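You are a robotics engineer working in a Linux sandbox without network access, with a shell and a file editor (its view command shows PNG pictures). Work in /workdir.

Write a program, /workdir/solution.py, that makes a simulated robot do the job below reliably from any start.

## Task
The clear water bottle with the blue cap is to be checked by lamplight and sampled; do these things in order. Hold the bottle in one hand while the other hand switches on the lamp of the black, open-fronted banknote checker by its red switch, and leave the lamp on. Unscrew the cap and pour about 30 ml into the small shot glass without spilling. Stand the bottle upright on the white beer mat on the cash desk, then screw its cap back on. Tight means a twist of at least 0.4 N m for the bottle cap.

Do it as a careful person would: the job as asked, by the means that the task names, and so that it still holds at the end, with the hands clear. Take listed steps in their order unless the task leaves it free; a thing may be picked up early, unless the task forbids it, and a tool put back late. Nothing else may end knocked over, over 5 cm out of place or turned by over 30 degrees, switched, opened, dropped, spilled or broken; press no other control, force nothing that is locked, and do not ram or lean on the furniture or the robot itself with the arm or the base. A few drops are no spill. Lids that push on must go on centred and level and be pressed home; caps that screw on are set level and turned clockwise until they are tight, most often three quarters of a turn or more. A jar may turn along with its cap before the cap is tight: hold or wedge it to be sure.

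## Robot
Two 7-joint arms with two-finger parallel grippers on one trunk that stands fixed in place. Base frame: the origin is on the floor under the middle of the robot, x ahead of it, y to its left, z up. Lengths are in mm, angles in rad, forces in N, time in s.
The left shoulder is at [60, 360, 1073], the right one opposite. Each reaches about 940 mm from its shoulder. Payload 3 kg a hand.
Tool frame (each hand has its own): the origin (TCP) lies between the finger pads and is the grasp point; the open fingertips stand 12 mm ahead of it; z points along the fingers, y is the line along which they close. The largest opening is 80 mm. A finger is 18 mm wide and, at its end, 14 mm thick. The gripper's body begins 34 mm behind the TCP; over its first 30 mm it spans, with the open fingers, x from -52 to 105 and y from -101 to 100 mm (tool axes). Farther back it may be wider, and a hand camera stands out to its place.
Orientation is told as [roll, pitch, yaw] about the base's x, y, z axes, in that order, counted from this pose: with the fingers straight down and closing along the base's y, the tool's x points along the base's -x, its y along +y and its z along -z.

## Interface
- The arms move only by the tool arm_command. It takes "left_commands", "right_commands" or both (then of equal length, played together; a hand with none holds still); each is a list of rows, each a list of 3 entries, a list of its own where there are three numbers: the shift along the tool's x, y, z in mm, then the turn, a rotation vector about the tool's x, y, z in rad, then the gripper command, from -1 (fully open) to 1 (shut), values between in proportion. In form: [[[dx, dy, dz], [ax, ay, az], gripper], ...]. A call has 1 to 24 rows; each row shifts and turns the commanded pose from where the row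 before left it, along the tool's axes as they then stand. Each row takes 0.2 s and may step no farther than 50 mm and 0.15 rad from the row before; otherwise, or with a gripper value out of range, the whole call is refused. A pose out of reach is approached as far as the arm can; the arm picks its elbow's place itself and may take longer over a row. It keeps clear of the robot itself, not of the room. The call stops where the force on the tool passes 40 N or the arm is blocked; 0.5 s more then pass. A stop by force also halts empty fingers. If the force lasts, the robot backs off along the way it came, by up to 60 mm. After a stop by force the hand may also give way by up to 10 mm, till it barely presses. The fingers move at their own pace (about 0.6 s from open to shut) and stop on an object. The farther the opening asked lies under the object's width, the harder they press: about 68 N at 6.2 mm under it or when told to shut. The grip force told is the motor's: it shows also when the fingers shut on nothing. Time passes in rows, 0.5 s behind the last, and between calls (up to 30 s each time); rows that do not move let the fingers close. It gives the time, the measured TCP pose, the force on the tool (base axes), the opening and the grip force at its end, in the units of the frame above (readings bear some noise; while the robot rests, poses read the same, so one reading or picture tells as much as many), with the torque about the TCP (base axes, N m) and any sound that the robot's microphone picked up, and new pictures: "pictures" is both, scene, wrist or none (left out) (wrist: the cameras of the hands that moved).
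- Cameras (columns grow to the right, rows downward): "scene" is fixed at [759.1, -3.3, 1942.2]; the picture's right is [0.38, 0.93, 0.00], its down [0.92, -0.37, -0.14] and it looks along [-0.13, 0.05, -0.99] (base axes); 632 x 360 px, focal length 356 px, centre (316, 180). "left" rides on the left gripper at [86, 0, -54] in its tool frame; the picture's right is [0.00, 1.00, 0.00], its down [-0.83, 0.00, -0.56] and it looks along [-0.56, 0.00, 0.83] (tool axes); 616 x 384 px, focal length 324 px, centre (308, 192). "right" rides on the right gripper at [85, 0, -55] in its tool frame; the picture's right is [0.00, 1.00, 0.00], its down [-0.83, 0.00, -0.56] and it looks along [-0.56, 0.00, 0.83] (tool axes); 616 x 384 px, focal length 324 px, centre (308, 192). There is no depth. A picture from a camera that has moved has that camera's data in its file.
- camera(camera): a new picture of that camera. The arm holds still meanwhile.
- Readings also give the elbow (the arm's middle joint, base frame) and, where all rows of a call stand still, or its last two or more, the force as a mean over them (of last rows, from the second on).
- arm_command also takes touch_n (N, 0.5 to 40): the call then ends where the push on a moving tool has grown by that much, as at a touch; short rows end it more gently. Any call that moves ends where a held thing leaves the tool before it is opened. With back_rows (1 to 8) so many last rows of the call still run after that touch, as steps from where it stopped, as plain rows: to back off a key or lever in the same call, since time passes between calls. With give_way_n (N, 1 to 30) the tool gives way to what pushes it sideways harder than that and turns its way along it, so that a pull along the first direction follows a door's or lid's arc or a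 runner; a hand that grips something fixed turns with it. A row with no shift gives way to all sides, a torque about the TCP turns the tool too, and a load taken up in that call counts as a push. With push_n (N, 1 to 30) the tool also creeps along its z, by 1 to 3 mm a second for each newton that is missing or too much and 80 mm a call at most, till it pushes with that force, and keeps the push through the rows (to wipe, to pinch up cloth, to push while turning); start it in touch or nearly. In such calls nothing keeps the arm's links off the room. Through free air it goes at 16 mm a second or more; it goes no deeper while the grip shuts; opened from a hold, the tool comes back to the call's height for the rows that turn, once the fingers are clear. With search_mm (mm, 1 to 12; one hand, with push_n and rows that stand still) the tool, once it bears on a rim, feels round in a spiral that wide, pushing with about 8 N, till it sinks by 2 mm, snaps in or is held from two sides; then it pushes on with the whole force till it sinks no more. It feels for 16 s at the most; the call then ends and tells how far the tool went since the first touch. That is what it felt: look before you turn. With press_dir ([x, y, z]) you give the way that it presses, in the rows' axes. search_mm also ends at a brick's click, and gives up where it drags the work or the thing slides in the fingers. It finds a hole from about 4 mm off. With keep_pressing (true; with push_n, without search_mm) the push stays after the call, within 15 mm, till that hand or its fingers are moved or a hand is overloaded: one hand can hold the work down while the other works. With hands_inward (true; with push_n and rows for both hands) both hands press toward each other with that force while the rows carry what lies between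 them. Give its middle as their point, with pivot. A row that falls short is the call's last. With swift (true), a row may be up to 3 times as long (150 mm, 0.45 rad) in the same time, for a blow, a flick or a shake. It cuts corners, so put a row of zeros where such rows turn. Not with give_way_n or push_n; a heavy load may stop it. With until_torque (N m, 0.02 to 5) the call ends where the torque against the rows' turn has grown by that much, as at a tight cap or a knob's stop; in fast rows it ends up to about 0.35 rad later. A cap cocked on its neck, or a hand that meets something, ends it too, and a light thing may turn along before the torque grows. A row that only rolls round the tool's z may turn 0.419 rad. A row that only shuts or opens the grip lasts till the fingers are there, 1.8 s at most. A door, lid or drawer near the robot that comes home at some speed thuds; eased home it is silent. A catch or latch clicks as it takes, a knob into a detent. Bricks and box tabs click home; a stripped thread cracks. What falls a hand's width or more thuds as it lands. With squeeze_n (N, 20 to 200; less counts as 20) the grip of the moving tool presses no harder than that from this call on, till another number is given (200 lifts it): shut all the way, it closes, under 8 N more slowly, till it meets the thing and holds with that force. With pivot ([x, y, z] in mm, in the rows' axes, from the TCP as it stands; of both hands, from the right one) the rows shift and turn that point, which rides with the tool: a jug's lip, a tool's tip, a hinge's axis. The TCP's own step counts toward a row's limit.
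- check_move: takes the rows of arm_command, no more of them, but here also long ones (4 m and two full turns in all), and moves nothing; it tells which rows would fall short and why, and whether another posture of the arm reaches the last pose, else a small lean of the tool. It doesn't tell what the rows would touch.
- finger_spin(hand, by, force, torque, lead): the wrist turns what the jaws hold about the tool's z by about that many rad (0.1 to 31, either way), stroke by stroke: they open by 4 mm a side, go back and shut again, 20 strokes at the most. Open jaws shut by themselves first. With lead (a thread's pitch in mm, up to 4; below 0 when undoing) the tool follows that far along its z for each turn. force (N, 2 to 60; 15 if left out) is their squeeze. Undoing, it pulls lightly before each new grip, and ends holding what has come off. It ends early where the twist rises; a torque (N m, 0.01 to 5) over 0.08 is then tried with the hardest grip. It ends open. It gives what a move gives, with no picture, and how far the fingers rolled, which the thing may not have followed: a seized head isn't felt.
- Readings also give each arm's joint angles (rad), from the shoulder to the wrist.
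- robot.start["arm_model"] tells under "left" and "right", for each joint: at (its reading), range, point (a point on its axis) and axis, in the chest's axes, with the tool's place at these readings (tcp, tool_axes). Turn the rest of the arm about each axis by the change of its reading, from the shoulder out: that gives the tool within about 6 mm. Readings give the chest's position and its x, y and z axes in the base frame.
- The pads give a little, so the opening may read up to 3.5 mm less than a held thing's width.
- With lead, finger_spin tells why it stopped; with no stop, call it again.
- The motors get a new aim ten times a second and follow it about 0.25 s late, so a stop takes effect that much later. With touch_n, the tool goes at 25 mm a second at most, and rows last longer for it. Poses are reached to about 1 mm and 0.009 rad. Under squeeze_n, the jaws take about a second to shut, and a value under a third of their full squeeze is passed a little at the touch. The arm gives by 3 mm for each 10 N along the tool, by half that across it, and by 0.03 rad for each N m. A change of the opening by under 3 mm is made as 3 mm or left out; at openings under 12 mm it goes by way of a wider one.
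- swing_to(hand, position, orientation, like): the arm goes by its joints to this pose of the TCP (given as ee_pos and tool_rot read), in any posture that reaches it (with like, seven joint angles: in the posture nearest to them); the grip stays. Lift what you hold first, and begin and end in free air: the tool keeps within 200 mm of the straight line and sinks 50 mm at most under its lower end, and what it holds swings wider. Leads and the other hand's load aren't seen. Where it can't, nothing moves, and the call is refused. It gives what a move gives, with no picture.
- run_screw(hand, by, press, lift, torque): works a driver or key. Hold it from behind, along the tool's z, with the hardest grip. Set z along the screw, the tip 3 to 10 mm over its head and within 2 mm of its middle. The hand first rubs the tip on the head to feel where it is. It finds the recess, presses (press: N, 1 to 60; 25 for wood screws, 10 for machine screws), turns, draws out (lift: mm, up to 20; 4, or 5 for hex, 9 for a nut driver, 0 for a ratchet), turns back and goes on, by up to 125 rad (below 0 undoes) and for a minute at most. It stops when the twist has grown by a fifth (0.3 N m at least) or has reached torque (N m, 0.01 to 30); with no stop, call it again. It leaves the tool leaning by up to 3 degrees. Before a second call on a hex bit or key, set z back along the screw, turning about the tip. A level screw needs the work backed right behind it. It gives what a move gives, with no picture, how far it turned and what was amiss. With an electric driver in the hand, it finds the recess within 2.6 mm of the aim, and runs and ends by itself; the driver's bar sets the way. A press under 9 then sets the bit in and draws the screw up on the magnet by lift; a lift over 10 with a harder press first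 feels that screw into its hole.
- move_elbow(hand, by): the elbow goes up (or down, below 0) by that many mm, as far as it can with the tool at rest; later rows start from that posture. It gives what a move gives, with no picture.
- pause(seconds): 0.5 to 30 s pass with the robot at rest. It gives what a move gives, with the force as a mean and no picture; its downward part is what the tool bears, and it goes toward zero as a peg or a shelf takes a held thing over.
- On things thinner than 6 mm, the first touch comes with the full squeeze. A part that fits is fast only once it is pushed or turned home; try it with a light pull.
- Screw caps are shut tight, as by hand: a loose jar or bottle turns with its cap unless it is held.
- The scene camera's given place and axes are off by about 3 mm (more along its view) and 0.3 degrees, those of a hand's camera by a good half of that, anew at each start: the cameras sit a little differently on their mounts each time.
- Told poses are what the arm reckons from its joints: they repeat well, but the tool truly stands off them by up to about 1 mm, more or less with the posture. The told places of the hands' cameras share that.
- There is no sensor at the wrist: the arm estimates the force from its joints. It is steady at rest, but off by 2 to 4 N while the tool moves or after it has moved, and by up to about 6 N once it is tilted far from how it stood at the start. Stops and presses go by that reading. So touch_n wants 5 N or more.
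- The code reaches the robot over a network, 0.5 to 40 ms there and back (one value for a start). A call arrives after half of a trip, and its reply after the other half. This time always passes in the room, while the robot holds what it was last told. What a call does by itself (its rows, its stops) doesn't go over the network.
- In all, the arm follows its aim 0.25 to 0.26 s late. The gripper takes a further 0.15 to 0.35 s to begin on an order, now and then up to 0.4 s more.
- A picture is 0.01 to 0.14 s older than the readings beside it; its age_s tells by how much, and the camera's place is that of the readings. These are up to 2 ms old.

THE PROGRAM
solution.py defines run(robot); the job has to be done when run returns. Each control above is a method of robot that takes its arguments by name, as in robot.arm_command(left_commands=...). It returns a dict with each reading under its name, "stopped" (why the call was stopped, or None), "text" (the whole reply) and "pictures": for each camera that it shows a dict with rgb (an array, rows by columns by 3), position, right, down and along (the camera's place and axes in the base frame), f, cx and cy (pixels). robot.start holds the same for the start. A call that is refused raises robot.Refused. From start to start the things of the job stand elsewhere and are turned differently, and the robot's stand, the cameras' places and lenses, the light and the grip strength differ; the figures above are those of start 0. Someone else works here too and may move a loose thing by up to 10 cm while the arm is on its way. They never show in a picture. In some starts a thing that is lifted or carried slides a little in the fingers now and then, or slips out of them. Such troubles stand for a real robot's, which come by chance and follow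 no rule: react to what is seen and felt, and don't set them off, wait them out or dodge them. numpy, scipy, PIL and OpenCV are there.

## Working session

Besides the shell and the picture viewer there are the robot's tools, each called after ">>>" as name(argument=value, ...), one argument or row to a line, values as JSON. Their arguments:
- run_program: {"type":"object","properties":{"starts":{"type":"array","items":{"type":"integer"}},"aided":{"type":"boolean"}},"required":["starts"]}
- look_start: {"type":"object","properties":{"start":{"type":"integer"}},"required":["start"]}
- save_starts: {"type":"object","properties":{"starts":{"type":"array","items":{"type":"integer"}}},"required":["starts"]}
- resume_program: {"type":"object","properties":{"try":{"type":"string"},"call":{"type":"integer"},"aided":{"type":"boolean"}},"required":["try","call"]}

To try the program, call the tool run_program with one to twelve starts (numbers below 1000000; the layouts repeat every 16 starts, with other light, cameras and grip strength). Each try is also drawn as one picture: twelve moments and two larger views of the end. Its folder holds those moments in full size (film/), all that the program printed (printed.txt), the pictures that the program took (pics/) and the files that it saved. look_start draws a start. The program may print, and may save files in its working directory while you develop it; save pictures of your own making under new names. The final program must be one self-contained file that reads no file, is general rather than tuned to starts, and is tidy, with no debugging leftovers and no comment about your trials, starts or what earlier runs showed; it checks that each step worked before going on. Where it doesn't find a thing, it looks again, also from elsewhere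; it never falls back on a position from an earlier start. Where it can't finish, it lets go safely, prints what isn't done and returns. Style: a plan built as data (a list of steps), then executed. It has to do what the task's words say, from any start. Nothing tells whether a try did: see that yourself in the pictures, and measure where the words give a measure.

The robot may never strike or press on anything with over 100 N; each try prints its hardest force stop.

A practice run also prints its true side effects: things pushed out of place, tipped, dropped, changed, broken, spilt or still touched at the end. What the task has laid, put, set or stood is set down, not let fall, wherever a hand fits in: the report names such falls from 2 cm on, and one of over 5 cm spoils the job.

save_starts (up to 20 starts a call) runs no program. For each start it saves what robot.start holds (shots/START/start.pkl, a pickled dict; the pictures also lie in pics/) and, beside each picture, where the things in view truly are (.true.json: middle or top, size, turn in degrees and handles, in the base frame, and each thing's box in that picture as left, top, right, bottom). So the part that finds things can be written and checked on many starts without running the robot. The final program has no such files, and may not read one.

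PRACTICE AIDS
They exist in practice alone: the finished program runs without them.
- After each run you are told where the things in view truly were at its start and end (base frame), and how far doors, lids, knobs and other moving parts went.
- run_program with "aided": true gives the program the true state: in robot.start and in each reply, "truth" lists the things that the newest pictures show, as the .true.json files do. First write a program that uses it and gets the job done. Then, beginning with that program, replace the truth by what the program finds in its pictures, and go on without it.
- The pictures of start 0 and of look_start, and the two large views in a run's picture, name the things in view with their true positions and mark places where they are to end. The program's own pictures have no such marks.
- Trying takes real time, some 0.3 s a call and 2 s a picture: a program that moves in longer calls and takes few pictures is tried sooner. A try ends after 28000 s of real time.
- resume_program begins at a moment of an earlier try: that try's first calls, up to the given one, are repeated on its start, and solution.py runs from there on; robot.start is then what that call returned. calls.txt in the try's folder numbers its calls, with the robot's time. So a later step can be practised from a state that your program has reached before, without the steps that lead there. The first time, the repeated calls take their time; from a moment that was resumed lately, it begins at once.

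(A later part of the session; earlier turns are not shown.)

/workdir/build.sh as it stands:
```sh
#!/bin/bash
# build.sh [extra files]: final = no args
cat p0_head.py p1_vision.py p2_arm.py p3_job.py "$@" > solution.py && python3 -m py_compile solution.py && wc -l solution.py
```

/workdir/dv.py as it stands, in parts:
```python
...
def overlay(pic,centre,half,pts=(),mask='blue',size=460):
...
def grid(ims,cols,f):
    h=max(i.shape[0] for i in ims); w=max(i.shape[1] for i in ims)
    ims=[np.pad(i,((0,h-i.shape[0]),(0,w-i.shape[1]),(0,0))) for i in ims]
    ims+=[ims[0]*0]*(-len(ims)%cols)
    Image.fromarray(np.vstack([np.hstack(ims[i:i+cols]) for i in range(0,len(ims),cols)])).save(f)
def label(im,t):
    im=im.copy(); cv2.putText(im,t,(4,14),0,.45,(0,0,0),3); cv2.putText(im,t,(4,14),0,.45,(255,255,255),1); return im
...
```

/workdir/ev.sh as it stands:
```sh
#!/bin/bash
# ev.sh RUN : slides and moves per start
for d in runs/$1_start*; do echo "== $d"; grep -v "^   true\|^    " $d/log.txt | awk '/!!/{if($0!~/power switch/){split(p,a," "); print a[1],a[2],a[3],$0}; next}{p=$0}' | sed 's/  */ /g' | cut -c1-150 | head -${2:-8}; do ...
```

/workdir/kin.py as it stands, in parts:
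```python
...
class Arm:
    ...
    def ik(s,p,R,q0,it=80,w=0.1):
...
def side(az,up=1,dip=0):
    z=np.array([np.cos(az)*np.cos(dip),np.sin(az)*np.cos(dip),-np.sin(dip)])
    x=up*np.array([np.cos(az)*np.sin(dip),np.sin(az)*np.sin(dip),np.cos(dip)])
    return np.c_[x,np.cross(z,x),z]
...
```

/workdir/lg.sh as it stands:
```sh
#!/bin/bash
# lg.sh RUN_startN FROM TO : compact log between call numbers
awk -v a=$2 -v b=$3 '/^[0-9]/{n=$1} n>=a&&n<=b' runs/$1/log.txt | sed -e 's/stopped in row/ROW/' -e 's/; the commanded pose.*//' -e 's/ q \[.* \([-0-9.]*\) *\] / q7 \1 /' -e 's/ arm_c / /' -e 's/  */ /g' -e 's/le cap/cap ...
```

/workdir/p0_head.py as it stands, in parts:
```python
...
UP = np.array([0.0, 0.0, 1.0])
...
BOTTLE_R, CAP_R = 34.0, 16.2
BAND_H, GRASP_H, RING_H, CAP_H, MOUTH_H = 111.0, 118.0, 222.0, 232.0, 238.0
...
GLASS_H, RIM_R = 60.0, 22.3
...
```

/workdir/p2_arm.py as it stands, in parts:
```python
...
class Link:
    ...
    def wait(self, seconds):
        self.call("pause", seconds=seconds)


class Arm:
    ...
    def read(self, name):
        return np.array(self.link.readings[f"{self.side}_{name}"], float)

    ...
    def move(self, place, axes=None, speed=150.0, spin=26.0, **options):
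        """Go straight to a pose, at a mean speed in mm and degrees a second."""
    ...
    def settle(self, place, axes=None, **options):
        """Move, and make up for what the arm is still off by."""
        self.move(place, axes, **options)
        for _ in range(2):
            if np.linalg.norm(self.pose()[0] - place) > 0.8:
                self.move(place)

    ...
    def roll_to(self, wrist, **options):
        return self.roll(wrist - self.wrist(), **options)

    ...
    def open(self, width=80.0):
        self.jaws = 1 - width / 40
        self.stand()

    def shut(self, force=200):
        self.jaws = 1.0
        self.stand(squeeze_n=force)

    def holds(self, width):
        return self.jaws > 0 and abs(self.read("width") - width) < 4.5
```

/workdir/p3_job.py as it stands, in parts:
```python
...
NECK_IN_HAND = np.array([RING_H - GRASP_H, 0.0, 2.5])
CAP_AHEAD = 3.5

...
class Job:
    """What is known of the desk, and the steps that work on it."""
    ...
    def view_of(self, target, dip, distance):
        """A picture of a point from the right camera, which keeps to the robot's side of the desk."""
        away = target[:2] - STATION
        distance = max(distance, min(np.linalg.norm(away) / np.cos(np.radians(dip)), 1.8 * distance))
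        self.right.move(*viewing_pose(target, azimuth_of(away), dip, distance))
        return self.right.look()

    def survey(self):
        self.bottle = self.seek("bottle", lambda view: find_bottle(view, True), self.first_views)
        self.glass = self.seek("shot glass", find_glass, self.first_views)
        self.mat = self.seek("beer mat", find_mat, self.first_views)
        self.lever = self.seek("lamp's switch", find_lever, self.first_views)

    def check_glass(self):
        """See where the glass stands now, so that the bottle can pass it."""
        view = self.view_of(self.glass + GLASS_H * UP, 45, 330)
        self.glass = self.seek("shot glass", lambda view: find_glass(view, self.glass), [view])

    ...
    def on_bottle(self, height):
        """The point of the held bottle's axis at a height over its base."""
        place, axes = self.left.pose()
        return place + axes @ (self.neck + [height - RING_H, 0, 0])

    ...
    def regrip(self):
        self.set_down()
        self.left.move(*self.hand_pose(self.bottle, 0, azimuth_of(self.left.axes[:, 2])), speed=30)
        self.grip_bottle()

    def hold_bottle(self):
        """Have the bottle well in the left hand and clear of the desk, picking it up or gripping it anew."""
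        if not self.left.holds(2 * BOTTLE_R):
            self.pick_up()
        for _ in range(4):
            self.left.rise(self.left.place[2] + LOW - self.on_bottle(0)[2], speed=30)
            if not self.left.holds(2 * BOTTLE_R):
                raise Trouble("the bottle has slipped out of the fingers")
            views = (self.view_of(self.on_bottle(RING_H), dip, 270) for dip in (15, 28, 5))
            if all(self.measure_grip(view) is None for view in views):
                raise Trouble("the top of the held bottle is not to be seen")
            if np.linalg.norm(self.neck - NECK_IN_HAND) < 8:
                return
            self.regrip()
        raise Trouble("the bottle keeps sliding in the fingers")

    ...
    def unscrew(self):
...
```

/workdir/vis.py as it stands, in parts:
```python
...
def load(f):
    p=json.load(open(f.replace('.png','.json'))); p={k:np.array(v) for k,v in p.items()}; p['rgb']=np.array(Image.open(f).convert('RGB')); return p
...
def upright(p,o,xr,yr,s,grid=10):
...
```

View /workdir/runs/014_start1/film.png

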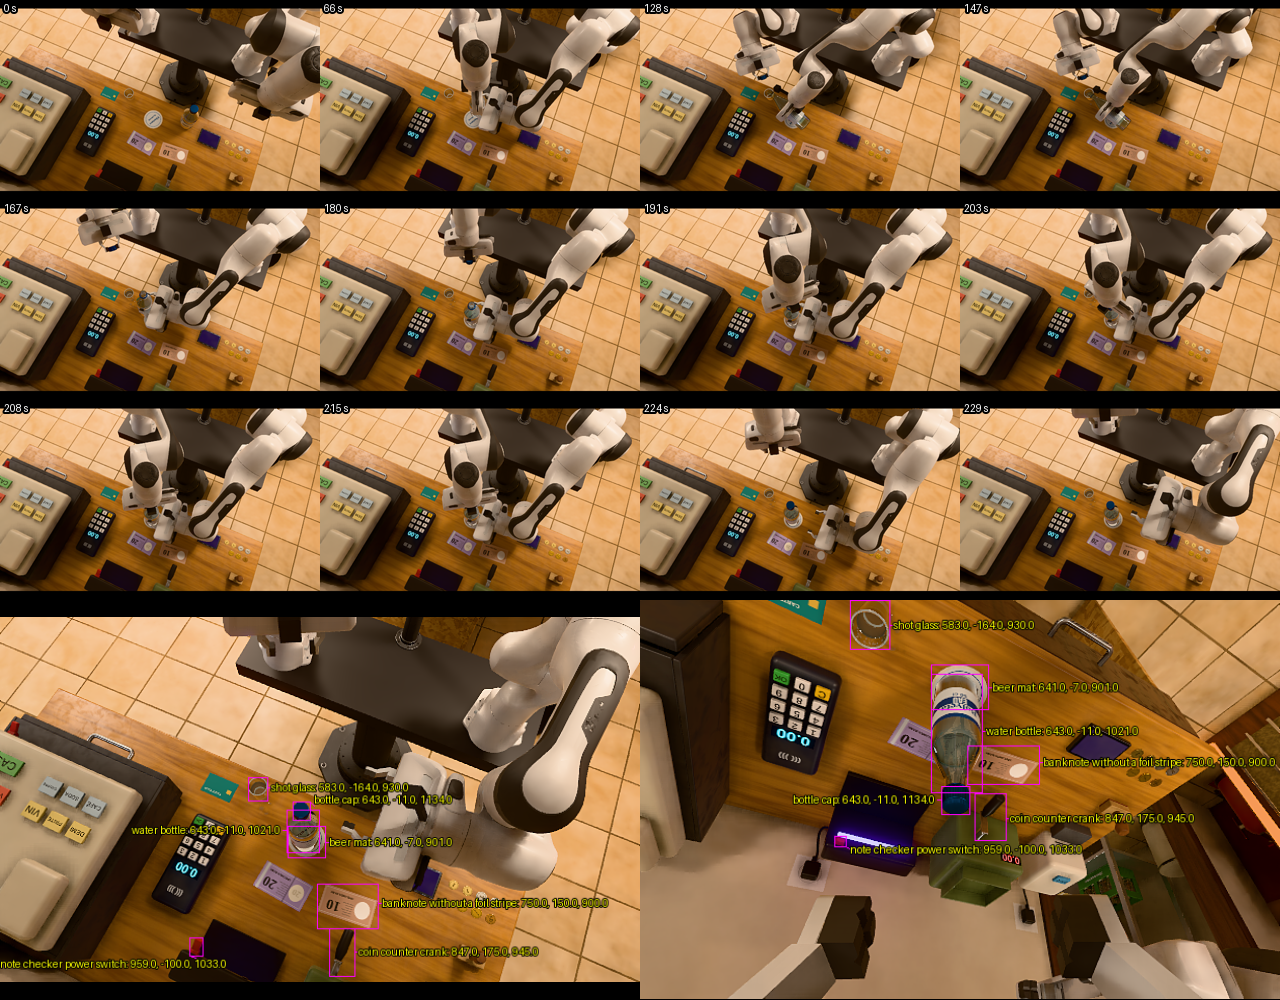

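```bash
cd /workdir && cat > tv14.py <<'E'
from dv import *
ims=[]
for f in sorted(glob.glob('runs/014_start*/*_right.pkl')):
    d=pickle.load(open(f,'rb'))
    if 'hold_bottle' not in d['who'] or d['state']['capped']: continue
    c=np.array(d['truth']['water bottle']['centre'],float)+[0,0,103]
    im=overlay(d['pic'],c,60,mask=None,size=216)[::-1,::-1]
    ims.append(label(np.clip(im*1.5,0,255).astype(np.uint8),f[9:-10]))
grid(ims,6,'v/caps.png')
E
python3 tv14.py
```

```text
(no output)
```

View /workdir/v/caps.png

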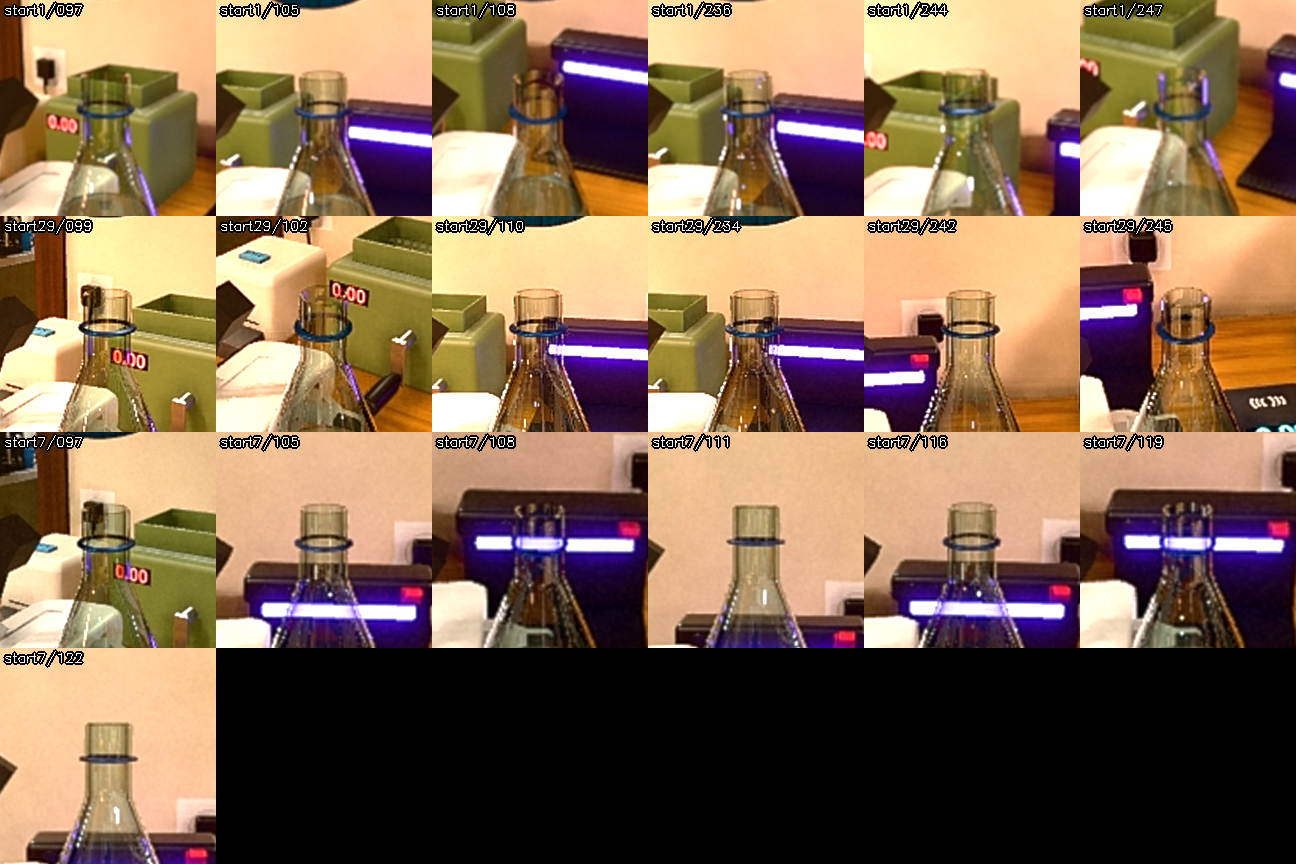

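```bash
cd /workdir && cat tv8.py; grep -h "water_level" runs/014_start1/log.txt | awk '{printf "%s ",$2}'; echo; grep -h "water_level" runs/014_start29/log.txt | awk '{printf "%s ",$2}'
```

```text
from dv import *
import os
def pourpics(d):
    out=[]
    for f in sorted(glob.glob(d+'/*_right.pkl')):
        k=pickle.load(open(f,'rb'))
        if k['who'].startswith('pour') and '/' not in k['who']: k['n']=int(os.path.basename(f)[:3]); out.append(k)
    return out
if __name__=='__main__':
    ims=[]
    for d in sorted(glob.glob(f'runs/{sys.argv[1]}_start*')):
        P=pourpics(d)
        if not P: continue
        gl=P[-1]['state']['glass']; b=View(P[0]['pic'])
        L=[water_level(View(p['pic']),b,gl,FLOOR_H) for p in P[1:]]
        print(d[9:],' '.join('%.1f:%.0f'%(p['state']['tilt'],millilitres(l)) for p,l in zip(P[1:],L) if l>FLOOR_H+.5))
        im=zoomglass(P[-1]['pic'],gl,[(L[-1],inner_radius(L[-1]),(255,0,255))],s=5,gain=1.4,xr=(-30,30),yr=(-8,70))
        ims.append(label(im,d[9:]+' %.1f'%L[-1]))
    grid(ims,5,'v/levels.png')
9.0 11.5 11.2 11.5 11.2 9.0 11.5 11.5 11.2 9.0 11.5 11.2 11.5 11.2 11.2 11.5 11.5 11.5 11.2 11.5 11.2 11.2 11.2 11.5 11.2 11.5 11.5 21.0 22.2 22.8 24.8 25.5 26.2 28.0 27.0 31.5 33.5 34.8 35.0 35.2 38.0 36.5 36.5 38.5 40.0 42.5 
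9.0 9.0 9.0 9.0 9.0 9.0 9.0 9.0 9.0 9.0 9.0 9.0 9.0 9.0 9.0 9.0 9.0 9.0 9.0 9.0 9.0 9.0 9.0 9.0 9.0 9.0 9.0 18.0 23.8 24.0 28.0 28.8 31.0 32.8 35.0 36.0 37.5 39.0 40.0 41.8 
```

```bash
cd /workdir && sed -i "s/if k\['who'\].startswith('pour') and '\/' not in k\['who'\]:/if k['who'].startswith('pour') and 'bring' not in k['who']:/; s/s=5,gain/s=int(sys.argv[2]) if len(sys.argv)>2 else 5,gain/" tv8.py && python3 tv8.py 014 8
```

```text
start1 68.6:2 68.6:2 68.6:2 68.6:2 69.8:2 70.4:2 71.0:2 71.6:2 72.2:2 72.8:2 72.8:2 73.4:2 74.0:2 74.6:2 75.2:2 75.8:2 76.4:2 77.0:2 77.6:2 78.2:2 78.8:2 79.4:2 80.0:2 80.6:2 81.2:9 81.2:10 81.2:11 81.2:13 81.2:13 81.2:14 81.2:16 81.2:15 81.4:19 81.4:21 81.4:22 81.4:23 81.4:23 81.4:26 81.4:24 81.4:24 81.7:26 81.9:28 75.9:31
start29 84.2:7 84.2:12 84.2:12 84.2:16 84.2:16 84.2:18 84.2:20 84.2:23 84.2:24 84.2:25 84.2:27 84.2:28 78.2:30
```

View /workdir/v/levels.png

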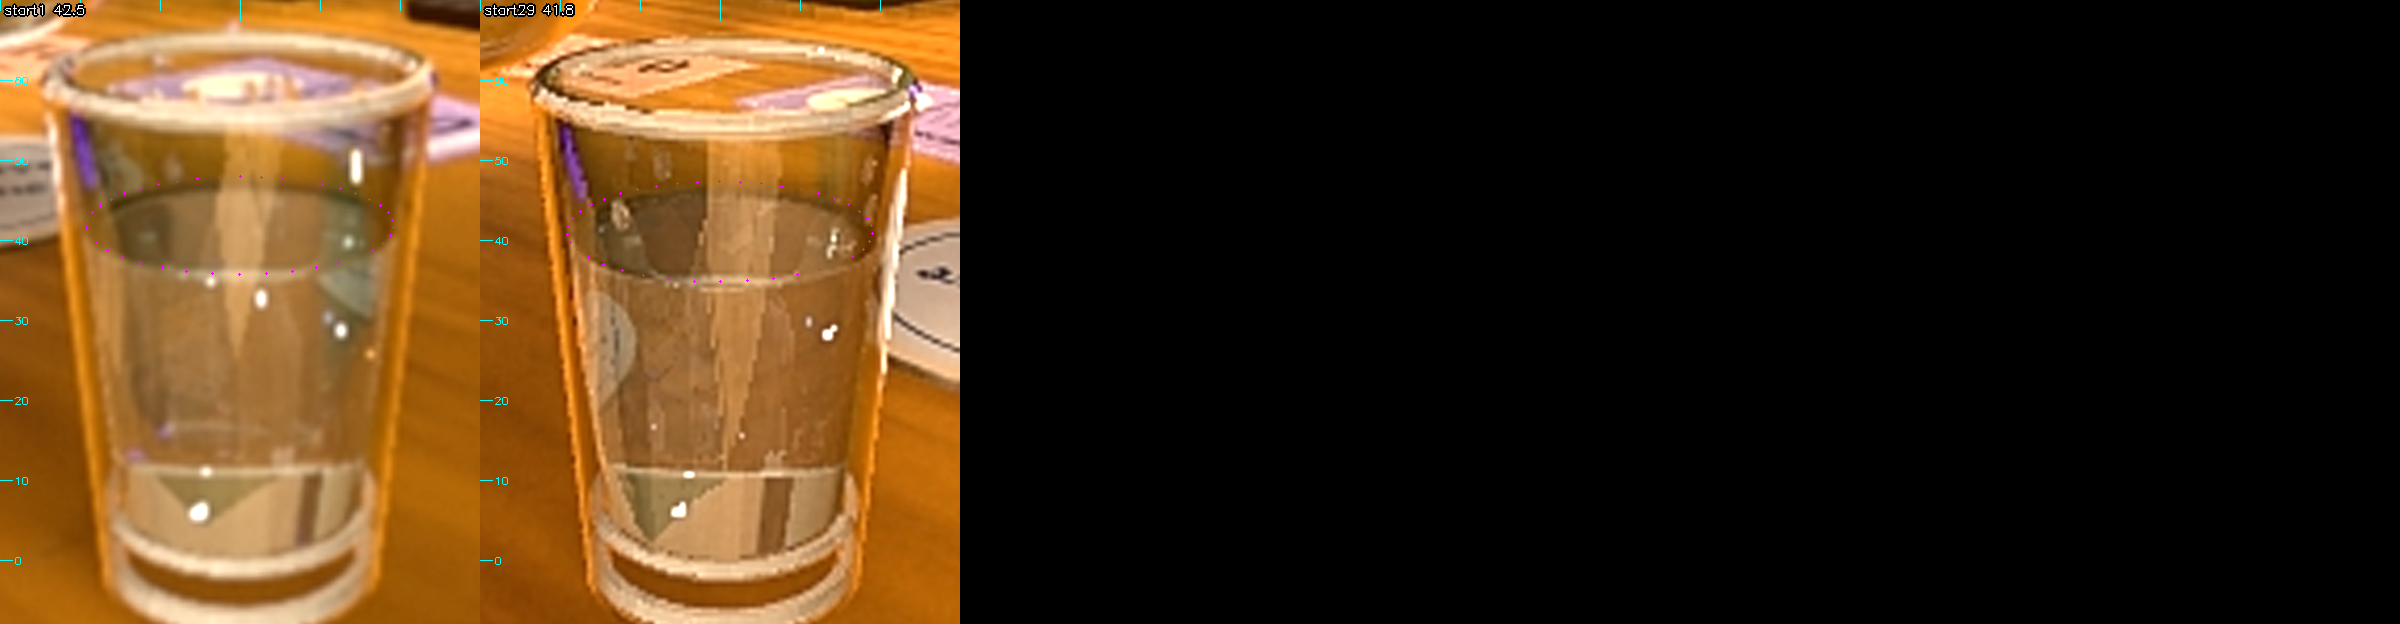

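```bash
cd /workdir && cat > tv16.py <<'E'
from dv import *
ims=[]
for st,ns in (('1',(97,105,236,244)),('29',(99,110,234,242))):
  for n in ns:
    f=glob.glob(f'runs/014_start{st}/{n:03d}_right.pkl')[0]
    d=pickle.load(open(f,'rb'))
    c=np.array(d['truth']['water bottle']['centre'],float)-[0,0,119]
    im=upright(d['pic'],c,(-42,42),(105,180),3.8)
    ims.append(label(np.clip(im*1.3,0,255).astype(np.uint8),f[9:-10]))
grid(ims,4,'v/caps.png')
E
python3 tv16.py
```

```text
(no output)
```

View /workdir/v/caps.png

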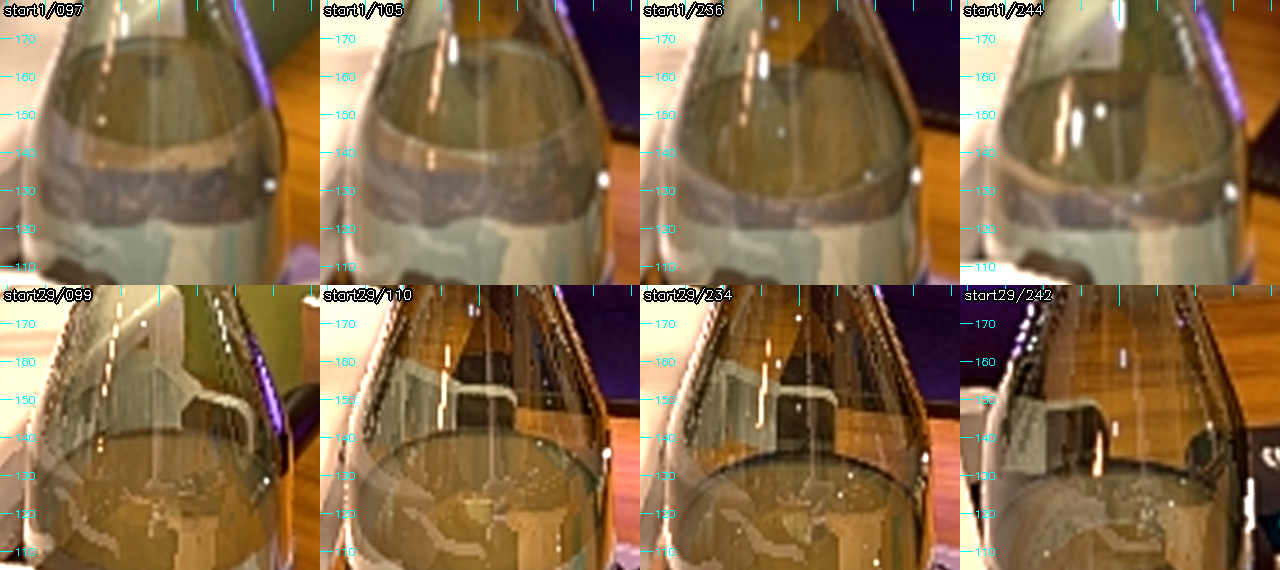

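```bash
cd /workdir && cat > tk5.py <<'E'
from kin import *
def plumb(az): return side(np.radians(az),-1,np.pi/2)
q0=np.array([0.1,-0.1,0.2,1.7,0,1.6,0.2])
for z in (1135,1200):
  print('z',z)
  for x in (560,620,680,740,780):
    row=[]
    for y in (-300,-200,-100,0,100,150,200,250):
        q,e=Rr.ik(np.array([x,y,z]),plumb(30),q0,it=150); row.append('%5.0f'%e)
    print(x,*row)
E
python3 tk5.py; for s in $(seq 0 15); do python3 - <<E
import json,glob
T={t['name']:t['centre'] for c in ('scene','left','right') for t in json.load(open(glob.glob('shots/$s/pics/*%s.true.json'%c)[0]))['things']}
print($s,*[(n[:9],[int(v) for v in T[n][:2]]) for n in ('water bottle','shot glass','beer mat')])
E
done
```

```text
z 1135
560     0     0     0     0     0     0     0    40
620     0     0     0     0     0     3    39    73
680     0     0     0     0    19    48    79   112
740     0     0     0    16    65    93   123   154
780     0     0    12    49    97   124   153   184
z 1200
560     0     0     0     0     0     0    26    60
620     0     0     0     0     0    31    63    96
680     0     0     0     0    44    73   104   136
740     0     0     3    41    90   118   147   179
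780     0    12    38    75   122   149   178   209
0 ('water bot', [649, 156]) ('shot glas', [678, -129]) ('beer mat', [613, 19])
1 ('water bot', [586, 152]) ('shot glas', [583, -164]) ('beer mat', [641, -7])
2 ('water bot', [787, 295]) ('shot glas', [636, -69]) ('beer mat', [610, 66])
3 ('water bot', [609, 97]) ('shot glas', [596, -120]) ('beer mat', [640, -10])
4 ('water bot', [630, 144]) ('shot glas', [635, -147]) ('beer mat', [612, 11])
5 ('water bot', [788, 226]) ('shot glas', [567, -186]) ('beer mat', [601, -39])
6 ('water bot', [604, 219]) ('shot glas', [578, -79]) ('beer mat', [641, 23])
7 ('water bot', [793, 172]) ('shot glas', [693, -236]) ('beer mat', [605, -76])
8 ('water bot', [641, 209]) ('shot glas', [655, -118]) ('beer mat', [625, 68])
9 ('water bot', [754, 323]) ('shot glas', [584, -138]) ('beer mat', [611, 12])
10 ('water bot', [801, 337]) ('shot glas', [630, -105]) ('beer mat', [649, 29])
11 ('water bot', [804, 274]) ('shot glas', [622, -56]) ('beer mat', [569, 162])
12 ('water bot', [782, 216]) ('shot glas', [618, -153]) ('beer mat', [599, 30])
13 ('water bot', [730, 203]) ('shot glas', [564, -216]) ('beer mat', [670, -204])
14 ('water bot', [579, 135]) ('shot glas', [653, -78]) ('beer mat', [603, -178])
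15 ('water bot', [564, 209]) ('shot glas', [649, -133]) ('beer mat', [571, 47])
```

```bash
cd /workdir && python3 - <<'E'
s=open('p3_job.py').read()
s=s.replace('''        distance = max(distance, min(np.linalg.norm(away) / np.cos(np.radians(dip)), 1.8 * distance))
''','''        distance = max(distance, (np.linalg.norm(away) - 250) / np.cos(np.radians(dip)))
''')
s=s.replace('''(self.view_of(self.on_bottle(RING_H), dip, 270) for dip in (15, 28, 5))''','''(self.view_of(self.on_bottle(RING_H), dip, 195) for dip in (24, 36, 12))''')
s=s.replace("CAP_AHEAD = 3.5","CAP_AHEAD = -1.0")
s=s.replace("self.view_of(self.glass + GLASS_H * UP, 45, 330)","self.view_of(self.glass + GLASS_H * UP, 45, 340)")
open('p3_job.py','w').write(s)
E
cat > x5.py <<'E'
_WATCH = True
def run(robot):
    j = Job(robot); j.survey(); j.hold_bottle()
    for k in range(4):
        j.regrip(); j.hold_bottle()
    j.check_glass()
    clear = Job.clear_right; Job.clear_right = lambda s: None
    j.unscrew()
    r = j.right; r.roll_to(-90); top = r.place - 16 * UP
    for k in range(7):
        r.move(top + 70 * UP, speed=60)
        if not r.holds(2 * CAP_R): print("cap lost in lift", k); j.link.wait(1); break
        r.move(top + 16 * UP, speed=60); r.move(top - 8 * UP, speed=12, touch_n=5)
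        r.open(56); r.settle(top); r.shut()
E
./build.sh dev.py x5.py
```

```text
970 solution.py
```

>>> run_program(
  starts=[7,1,10,13],
  aided=true,
)

```text
start 7: the program ran to its end; ended at 166 s after 200 calls; force stops 0; side effects: water bottle is still touched; water bottle/cap is still touched; picture: runs/015_start7/film.png
truly, at the start (base frame, mm): water bottle middle [793.0, 172.0, 1019.0], turned 3.0 degrees; note checker power switch middle [959.0, -200.0, 1021.0], turned to -25.0 degrees (shut -25.0, open 25.0); shot glass middle [693.0, -236.0, 930.0], turned 152.0 degrees; beer mat middle [605.0, -76.0, 901.0], turned 121.0 degrees; bottle cap middle [793.0, 172.0, 1132.0], turned 3.0 degrees; one-unit coin middle [600.0, 265.0, 901.0], turned -107.0 degrees; card terminal clear key middle [717.0, -301.0, 939.0], slid to -0.0 (shut 0.0, open 3.0); ink pad middle [620.0, 180.0, 906.0], turned -90.0 degrees
truly, at the end (base frame, mm): water bottle middle [600.0, 2.0, 1034.0], turned -38.0 degrees; note checker power switch middle [959.0, -200.0, 1021.0], turned to -25.0 degrees (shut -25.0, open 25.0); shot glass middle [693.0, -236.0, 930.0], turned 152.0 degrees; beer mat middle [605.0, -76.0, 901.0], turned 121.0 degrees; bottle cap middle [599.0, -1.0, 1151.0], turned 156.0 degrees; banknote without a foil stripe middle [750.0, 50.0, 900.0], its own corners [[709.0, 111.0, 900.0], [723.0, -18.0, 900.0], [791.0, -11.0, 900.0], [777.0, 118.0, 900.0]], 100% lying open; ink pad middle [620.0, 180.0, 906.0], turned -90.0 degrees; banknote middle [770.0, -110.0, 900.0], its own corners [[742.0, -42.0, 900.0], [730.0, -172.0, 900.0], [798.0, -178.0, 901.0], [810.0, -48.0, 900.0]], 100% lying open; coin counter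 crank middle [847.0, 75.0, 945.0], turned to -0.0 degrees (shut 0.0, open 360.0); brass token middle [640.0, 300.0, 901.0], turned -88.0 degrees; card terminal clear key middle [717.0, -301.0, 939.0], slid to -0.0 (shut 0.0, open 3.0); card terminal 7 key middle [744.0, -301.0, 939.0], slid to -0.0 (shut 0.0, open 3.0); brass token middle [640.0, 335.0, 901.0], turned 59.0 degrees; card terminal 4 key middle [771.0, -301.0, 939.0], slid to -0.0 (shut 0.0, open 3.0); card terminal 0 key middle [717.0, -330.0, 939.0], slid to -0.0 (shut 0.0, open 3.0); card terminal 1 key middle [798.0, -301.0, 939.0], slid to -0.0 (shut 0.0, open 3.0)
truly, parts that move: note checker power switch turns from -25 (shut) to 25 (open) degrees: -25 at the start, -25 to -25 on the way, -25 at the end; card terminal clear key slides from 0 (shut) to 3 (open) mm: -0 at the start, -0 to -0 on the way, -0 at the end; label printer print key slides from 0 (shut) to 3 (open) mm: -0 at the start, -0 to -0 on the way, -0 at the end; coin counter crank turns from 0 (shut) to 360 (open) degrees: -0 at the start, -0 to -0 on the way, -0 at the end; token drawer slides from 0 (shut) to 336 (open) mm: 0 at the start, 0 to 0 on the way, 0 at the end; card terminal 0 key slides from 0 (shut) to 3 (open) mm: -0 at the start, -0 to -0 on the way, -0 at the end; card terminal 7 key slides from 0 (shut) to 3 (open) mm: -0 at the start, -0 to -0 on the way, -0 at the end; card terminal OK key slides from 0 (shut) to 3 (open) mm: -0 at the start, -0 to -0 on the way, -0 at the end

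start 1: the program ran to its end; ended at 164 s after 202 calls; force stops 0; side effects: water bottle is still touched; water bottle/cap is still touched; picture: runs/015_start1/film.png
truly, at the start (base frame, mm): water bottle middle [586.0, 152.0, 1019.0], turned -39.0 degrees; note checker power switch middle [959.0, -100.0, 1021.0], turned to -25.0 degrees (shut -25.0, open 25.0); shot glass middle [583.0, -164.0, 930.0], turned -145.0 degrees; beer mat middle [641.0, -7.0, 901.0], turned -26.0 degrees; bottle cap middle [586.0, 152.0, 1132.0], turned -39.0 degrees; ink pad middle [620.0, 280.0, 906.0], turned -90.0 degrees; one-unit coin middle [600.0, 365.0, 901.0], turned -107.0 degrees; one-unit coin middle [600.0, 400.0, 901.0], turned -60.0 degrees; brass token middle [640.0, 400.0, 901.0], turned -88.0 degrees; two-unit coin middle [600.0, 435.0, 901.0], turned 15.0 degrees; brass token middle [640.0, 435.0, 901.0], turned 59.0 degrees; two-unit coin middle [600.0, 470.0, 901.0], turned 170.0 degrees; half-unit coin middle [640.0, 470.0, 901.0], turned 31.0 degrees; rubber stamp middle [740.0, 450.0, 939.0], turned 90.0 degrees
truly, at the end (base frame, mm): water bottle middle [600.0, -1.0, 1031.0], turned -67.0 degrees; note checker power switch middle [959.0, -100.0, 1021.0], turned to -25.0 degrees (shut -25.0, open 25.0); shot glass middle [583.0, -164.0, 930.0], turned -145.0 degrees; beer mat middle [641.0, -7.0, 901.0], turned -26.0 degrees; bottle cap middle [602.0, -4.0, 1153.0], turned 113.0 degrees; banknote middle [770.0, -10.0, 900.0], its own corners [[742.0, 58.0, 900.0], [730.0, -72.0, 900.0], [798.0, -77.0, 901.0], [810.0, 52.0, 900.0]], 100% lying open; banknote without a foil stripe middle [750.0, 150.0, 900.0], its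 own corners [[709.0, 211.0, 900.0], [723.0, 82.0, 900.0], [791.0, 89.0, 900.0], [777.0, 218.0, 900.0]], 100% lying open; card terminal clear key middle [717.0, -201.0, 939.0], slid to -0.0 (shut 0.0, open 3.0); card terminal 7 key middle [744.0, -201.0, 939.0], slid to -0.0 (shut 0.0, open 3.0); card terminal 0 key middle [717.0, -230.0, 939.0], slid to -0.0 (shut 0.0, open 3.0); card terminal 4 key middle [771.0, -201.0, 939.0], slid to -0.0 (shut 0.0, open 3.0); card terminal 8 key middle [744.0, -230.0, 939.0], slid to -0.0 (shut 0.0, open 3.0); card terminal 1 key middle [798.0, -201.0, 939.0], slid to -0.0 (shut 0.0, open 3.0); card terminal OK key middle [717.0, -259.0, 939.0], slid to -0.0 (shut 0.0, open 3.0); payment card middle [610.0, -270.0, 900.0], turned -90.0 degrees; card terminal 5 key middle [771.0, -230.0, 939.0], slid to -0.0 (shut 0.0, open 3.0)
truly, parts that move: note checker power switch turns from -25 (shut) to 25 (open) degrees: -25 at the start, -25 to -25 on the way, -25 at the end; coin counter crank turns from 0 (shut) to 360 (open) degrees: -0 at the start, -0 to -0 on the way, -0 at the end; token drawer slides from 0 (shut) to 336 (open) mm: 0 at the start, 0 to 0 on the way, 0 at the end; card terminal clear key slides from 0 (shut) to 3 (open) mm: -0 at the start, -0 to -0 on the way, -0 at the end; card terminal 7 key slides from 0 (shut) to 3 (open) mm: -0 at the start, -0 to -0 on the way, -0 at the end; card terminal 0 key slides from 0 (shut) to 3 (open) mm: -0 at the start, -0 to -0 on the way, -0 at the end; card terminal 4 key slides from 0 (shut) to 3 (open) mm: -0 at the start, -0 to -0 on the way, -0 at the end; card terminal 8 key slides from 0 (shut) to 3 (open) mm: -0 at the start, -0 to -0 on the way, -0 at the end

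start 10: the program crashed; ended at 74 s after 92 calls; force stops 0; side effects: water bottle is still touched; picture: runs/015_start10/film.png
truly, at the start (base frame, mm): water bottle middle [801.0, 337.0, 1019.0], turned 63.0 degrees; note checker power switch middle [959.0, -50.0, 1021.0], turned to -25.0 degrees (shut -25.0, open 25.0); shot glass middle [630.0, -105.0, 930.0], turned -80.0 degrees; beer mat middle [649.0, 29.0, 901.0], turned -148.0 degrees; bottle cap middle [801.0, 337.0, 1132.0], turned 63.0 degrees; card terminal clear key middle [717.0, -151.0, 939.0], slid to -0.0 (shut 0.0, open 3.0); payment card middle [610.0, -220.0, 900.0], turned -90.0 degrees; card terminal 0 key middle [717.0, -180.0, 939.0], slid to -0.0 (shut 0.0, open 3.0); card terminal OK key middle [717.0, -209.0, 939.0], slid to -0.0 (shut 0.0, open 3.0); card terminal 7 key middle [744.0, -151.0, 939.0], slid to -0.0 (shut 0.0, open 3.0); card terminal 8 key middle [744.0, -180.0, 939.0], slid to -0.0 (shut 0.0, open 3.0); ink pad middle [620.0, 330.0, 906.0], turned -90.0 degrees; card terminal 9 key middle [744.0, -209.0, 939.0], slid to -0.0 (shut 0.0, open 3.0)
truly, at the end (base frame, mm): water bottle middle [602.0, -8.0, 1019.0], turned 30.0 degrees; note checker power switch middle [959.0, -50.0, 1021.0], turned to -25.0 degrees (shut -25.0, open 25.0); shot glass middle [630.0, -105.0, 930.0], turned -80.0 degrees; beer mat middle [648.0, 26.0, 901.0], turned -147.0 degrees; bottle cap middle [599.0, -64.0, 1117.0], turned 30.0 degrees; card terminal clear key middle [717.0, -151.0, 939.0], slid to -0.0 (shut 0.0, open 3.0); banknote middle [770.0, 40.0, 900.0], its own corners [[742.0, 108.0, 900.0], [730.0, -22.0, 900.0], [798.0, -28.0, 901.0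], [810.0, 102.0, 900.0]], 100% lying open; card terminal 7 key middle [744.0, -151.0, 939.0], slid to -0.0 (shut 0.0, open 3.0); card terminal 0 key middle [717.0, -180.0, 939.0], slid to -0.0 (shut 0.0, open 3.0); card terminal 4 key middle [771.0, -151.0, 939.0], slid to -0.0 (shut 0.0, open 3.0); card terminal 8 key middle [744.0, -180.0, 939.0], slid to -0.0 (shut 0.0, open 3.0); card terminal OK key middle [717.0, -209.0, 939.0], slid to -0.0 (shut 0.0, open 3.0); payment card middle [610.0, -220.0, 900.0], turned -90.0 degrees; card terminal 5 key middle [771.0, -180.0, 939.0], slid to -0.0 (shut 0.0, open 3.0); card terminal 1 key middle [798.0, -151.0, 939.0], slid to -0.0 (shut 0.0, open 3.0); card terminal 9 key middle [744.0, -209.0, 939.0], slid to -0.0 (shut 0.0, open 3.0)
truly, parts that move: note checker power switch turns from -25 (shut) to 25 (open) degrees: -25 at the start, -25 to -25 on the way, -25 at the end; card terminal clear key slides from 0 (shut) to 3 (open) mm: -0 at the start, -0 to -0 on the way, -0 at the end; card terminal 0 key slides from 0 (shut) to 3 (open) mm: -0 at the start, -0 to -0 on the way, -0 at the end; card terminal OK key slides from 0 (shut) to 3 (open) mm: -0 at the start, -0 to -0 on the way, -0 at the end; card terminal 7 key slides from 0 (shut) to 3 (open) mm: -0 at the start, -0 to -0 on the way, -0 at the end; card terminal 8 key slides from 0 (shut) to 3 (open) mm: -0 at the start, -0 to -0 on the way, -0 at the end; card terminal 9 key slides from 0 (shut) to 3 (open) mm: -0 at the start, -0 to -0 on the way, -0 at the end; label printer print key slides from 0 (shut) to 3 (open) mm: -0 at the start, -0 to -0 on the way, -0 at the end
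Traceback (most recent call last):
  File "solution.py", line 964, in run
    j.unscrew()
    ~~~~~~~~~^^
  File "solution.py", line 669, in unscrew
    self.hold_bottle()
    ~~~~~~~~~~~~~~~~^^
  File "solution.py", line 573, in hold_bottle
    raise Trouble("the top of the held bottle is not to be seen")
<run_path>.Trouble: the top of the held bottle is not to be seen

start 13: the program ran to its end; ended at 176 s after 207 calls; force stops 0; side effects: water bottle is still touched; water bottle/cap is still touched; picture: runs/015_start13/film.png
truly, at the start (base frame, mm): water bottle middle [730.0, 203.0, 1019.0], turned 32.0 degrees; note checker power switch middle [959.0, -200.0, 1021.0], turned to -25.0 degrees (shut -25.0, open 25.0); shot glass middle [564.0, -216.0, 930.0], turned 127.0 degrees; beer mat middle [670.0, -204.0, 901.0], turned 95.0 degrees; bottle cap middle [730.0, 203.0, 1132.0], turned 32.0 degrees; ink pad middle [620.0, 180.0, 906.0], turned -90.0 degrees; one-unit coin middle [600.0, 265.0, 901.0], turned -107.0 degrees; one-unit coin middle [600.0, 300.0, 901.0], turned -60.0 degrees; brass token middle [640.0, 300.0, 901.0], turned -88.0 degrees; two-unit coin middle [600.0, 335.0, 901.0], turned 15.0 degrees; brass token middle [640.0, 335.0, 901.0], turned 59.0 degrees; two-unit coin middle [600.0, 370.0, 901.0], turned 170.0 degrees; card terminal clear key middle [717.0, -301.0, 939.0], slid to -0.0 (shut 0.0, open 3.0); half-unit coin middle [640.0, 370.0, 901.0], turned 31.0 degrees; card terminal 0 key middle [717.0, -330.0, 939.0], slid to -0.0 (shut 0.0, open 3.0)
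truly, at the end (base frame, mm): water bottle middle [600.0, -2.0, 1028.0], turned -10.0 degrees; note checker power switch middle [959.0, -200.0, 1021.0], turned to -25.0 degrees (shut -25.0, open 25.0); shot glass middle [564.0, -216.0, 930.0], turned 127.0 degrees; beer mat middle [670.0, -204.0, 901.0], turned 95.0 degrees; bottle cap middle [601.0, -6.0, 1145.0], turned 179.0 degrees; banknote without a foil stripe middle [750.0, 50.0, 900.0], its own corners [[709.0, 111.0, 900.0], [723.0, -18.0, 900.0], [791.0, -11.0, 900.0], [777.0, 118.0, 900.0]], 100% lying open; ink pad middle [620.0, 180.0, 906.0], turned -90.0 degrees; banknote middle [770.0, -110.0, 900.0], its own corners [[742.0, -42.0, 900.0], [730.0, -172.0, 900.0], [798.0, -178.0, 901.0], [810.0, -48.0, 900.0]], 100% lying open; coin counter crank middle [847.0, 75.0, 945.0], turned to -0.0 degrees (shut 0.0, open 360.0); one-unit coin middle [600.0, 265.0, 901.0], turned -107.0 degrees; one-unit coin middle [600.0, 300.0, 901.0], turned -60.0 degrees; brass token middle [640.0, 300.0, 901.0], turned -88.0 degrees; card terminal clear key middle [717.0, -301.0, 939.0], slid to -0.0 (shut 0.0, open 3.0); card terminal 7 key middle [744.0, -301.0, 939.0], slid to -0.0 (shut 0.0, open 3.0); two-unit coin middle [600.0, 335.0, 901.0], turned 15.0 degrees; brass token middle [640.0, 335.0, 901.0], turned 59.0 degrees
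truly, parts that move: note checker power switch turns from -25 (shut) to 25 (open) degrees: -25 at the start, -25 to -25 on the way, -25 at the end; card terminal clear key slides from 0 (shut) to 3 (open) mm: -0 at the start, -0 to -0 on the way, -0 at the end; card terminal 0 key slides from 0 (shut) to 3 (open) mm: -0 at the start, -0 to -0 on the way, -0 at the end; label printer print key slides from 0 (shut) to 3 (open) mm: -0 at the start, -0 to -0 on the way, -0 at the end; coin counter crank turns from 0 (shut) to 360 (open) degrees: -0 at the start, -0 to -0 on the way, -0 at the end; token drawer slides from 0 (shut) to 336 (open) mm: 0 at the start, 0 to 0 on the way, 0 at the end; card terminal 7 key slides from 0 (shut) to 3 (open) mm: -0 at the start, -0 to -0 on the way, -0 at the end; card terminal 4 key slides from 0 (shut) to 3 (open) mm: -0 at the start, -0 to -0 on the way, -0 at the end
```

```bash
cd /workdir && ./ev.sh 015 14; ./lg.sh 015_start10 74 92 250
```

```text
== runs/015_start1
25 t24.5 regrip:559/set_down:555 !! MOVED water bottle [585.0, 152.0, 1019.0] -> [589.0, 153.0, 1019.0] 
38 t34.7 regrip:559/set_down:555 !! MOVED water bottle [585.0, 152.0, 1019.0] -> [587.0, 153.0, 1019.0] 
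== runs/015_start10
80 t65.3 unscrew:668/carry:590 !! SLID water bottle [0.9 0.2 1.8] -> [-19.5 -1.1 15.8]
82 t69.1 unscrew:668/carry:590 !! MOVED beer mat [649.0, 29.0, 901.0] -> [648.0, 26.0, 901.0] 
82 t69.1 unscrew:668/carry:590 !! SLID water bottle [-19.5 -1.1 15.8] -> [-20.2 -1.1 10.6]
== runs/015_start13
57 t50.2 hold_bottle:568 !! SLID water bottle [ 1.4 -0.7 6.7] -> [-18.6 -0.6 4.7]
93 t77.6 unscrew:668/carry:590 !! SLID water bottle [ 1.2 -0.6 6.5] -> [-3.4 -0.8 6.4]
== runs/015_start7
25 t24.3 regrip:559/set_down:555 !! MOVED water bottle [793.0, 173.0, 1019.0] -> [788.0, 169.0, 1019.0] 
38 t34.3 regrip:559/set_down:555 !! MOVED water bottle [793.0, 174.0, 1019.0] -> [787.0, 171.0, 1019.0] 

74 hold_bottle:572/view_of:476 look right | true bottle [ 801 334 1045] tilt 0 yaw 63 in hand [ 1.5 -0.5 1.9] cap [ 801 334 1158] tilt 0 yaw 63 
 find SHUT_CAP [ 801.2 333.3 1163.8] score 0.94 err [ 0.2 -0.7 5.8]
75 t62.1 check_glass:486/view_of:475 r [ 490.6 -129.7 1162.9] F [0. 1.1 1.2] Tz -0.2 w 68.9 79.9 q7 0.3  | true bottle [ 801 334 1045] tilt 0 yaw 63 in hand [ 1.5 -0.4 1.8] cap [ 801 334 1158] tilt 0 yaw 63 
77 check_glass:486/view_of:476 look right | true bottle [ 801 334 1045] tilt 0 yaw 63 in hand [ 1.5 -0.4 1.8] cap [ 801 334 1158] tilt 0 yaw 63 
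 find RIM [ 634.2 -105. 960. ] score 0.78 err [4.2 0. 0. ]
78 t63.3 unscrew:668/carry:590 l [ 799.6 335.1 1037.1] F [ 0.9 -3. -5.6] Tz 0.33 w 68.9 79.9 q7 0.5  | true bottle [ 801 334 1038] tilt 0 yaw 63 in hand [0.9 0.2 1.8] cap [ 801 334 1152] tilt 0 yaw 63 
80 t65.3 unscrew:668/carry:590 l [ 697.9 334.5 1040.4] F [ 3.4 -0.9 -0.7] Tz -0.03 w 67.5 79.9 q7 0.5  | true bottle [ 712 327 1021] tilt 5 yaw 89 in hand [-19.5 -1.1 15.8] cap [ 705 322 1134] tilt 5 yaw 89 
 !! SLID water bottle [0.9 0.2 1.8] -> [-19.5 -1.1 15.8]
82 t69.1 unscrew:668/carry:590 l [ 599.8 3.1 1039.4] F [ 3.7 -1.5 9.5] Tz -0.1 w 66.4 79.9 q7 0.7 
 !! MOVED beer mat [649.0, 29.0, 901.0] -> [648.0, 26.0, 901.0]  | true bottle [ 602 -7 1019] tilt 30 yaw 30 in hand [-20.2 -1.1 10.6] cap [ 599 -64 1117] tilt 30 yaw 30 
 !! SLID water bottle [-19.5 -1.1 15.8] -> [-20.2 -1.1 10.6]
84 t71 unscrew:669/hold_bottle:572/view_of:475 r [ 535.6 -42.7 1228.2] F [1.5 0.4 0.5] Tz -0.04 w 66.4 79.9 q7  | true bottle [ 602 -8 1019] tilt 30 yaw 30 in hand [-20.3 -1.3 11.3] cap [ 599 -64 1117] tilt 30 yaw 30 
86 unscrew:669/hold_bottle:572/view_of:476 look right | true bottle [ 602 -8 1019] tilt 30 yaw 30 in hand [-20.3 -1.3 11.3] cap [ 599 -64 1117] tilt 30 yaw 30 
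 find SHUT_CAP None score 0.14 err 
87 t72.3 unscrew:669/hold_bottle:572/view_of:475 r [ 549.8 -32.1 1243. ] F [ 0.3 1.3 -0.7] Tz -0.05 w 66.4 79.9 q7  | true bottle [ 602 -8 1019] tilt 30 yaw 30 in hand [-20.4 -1.5 11.1] cap [ 599 -64 1117] tilt 30 yaw 30 
89 unscrew:669/hold_bottle:572/view_of:476 look right | true bottle [ 602 -8 1019] tilt 30 yaw 30 in hand [-20.4 -1.5 11.1] cap [ 599 -64 1117] tilt 30 yaw 30 
 find SHUT_CAP None score 0.10 err 
90 t73.9 unscrew:669/hold_bottle:572/view_of:475 r [ 521.7 -50.7 1211.2] F [1.5 0.5 0.3] Tz 0.07 w 66.4 79.9 q7  | true bottle [ 602 -8 1019] tilt 30 yaw 30 in hand [-20.3 -1.1 10.8] cap [ 599 -64 1117] tilt 30 yaw 30 
92 unscrew:669/hold_bottle:572/view_of:476 look right | true bottle [ 602 -8 1019] tilt 30 yaw 30 in hand [-20.3 -1.1 10.8] cap [ 599 -64 1117] tilt 30 yaw 30 
 find SHUT_CAP None score 0.15 err 
```

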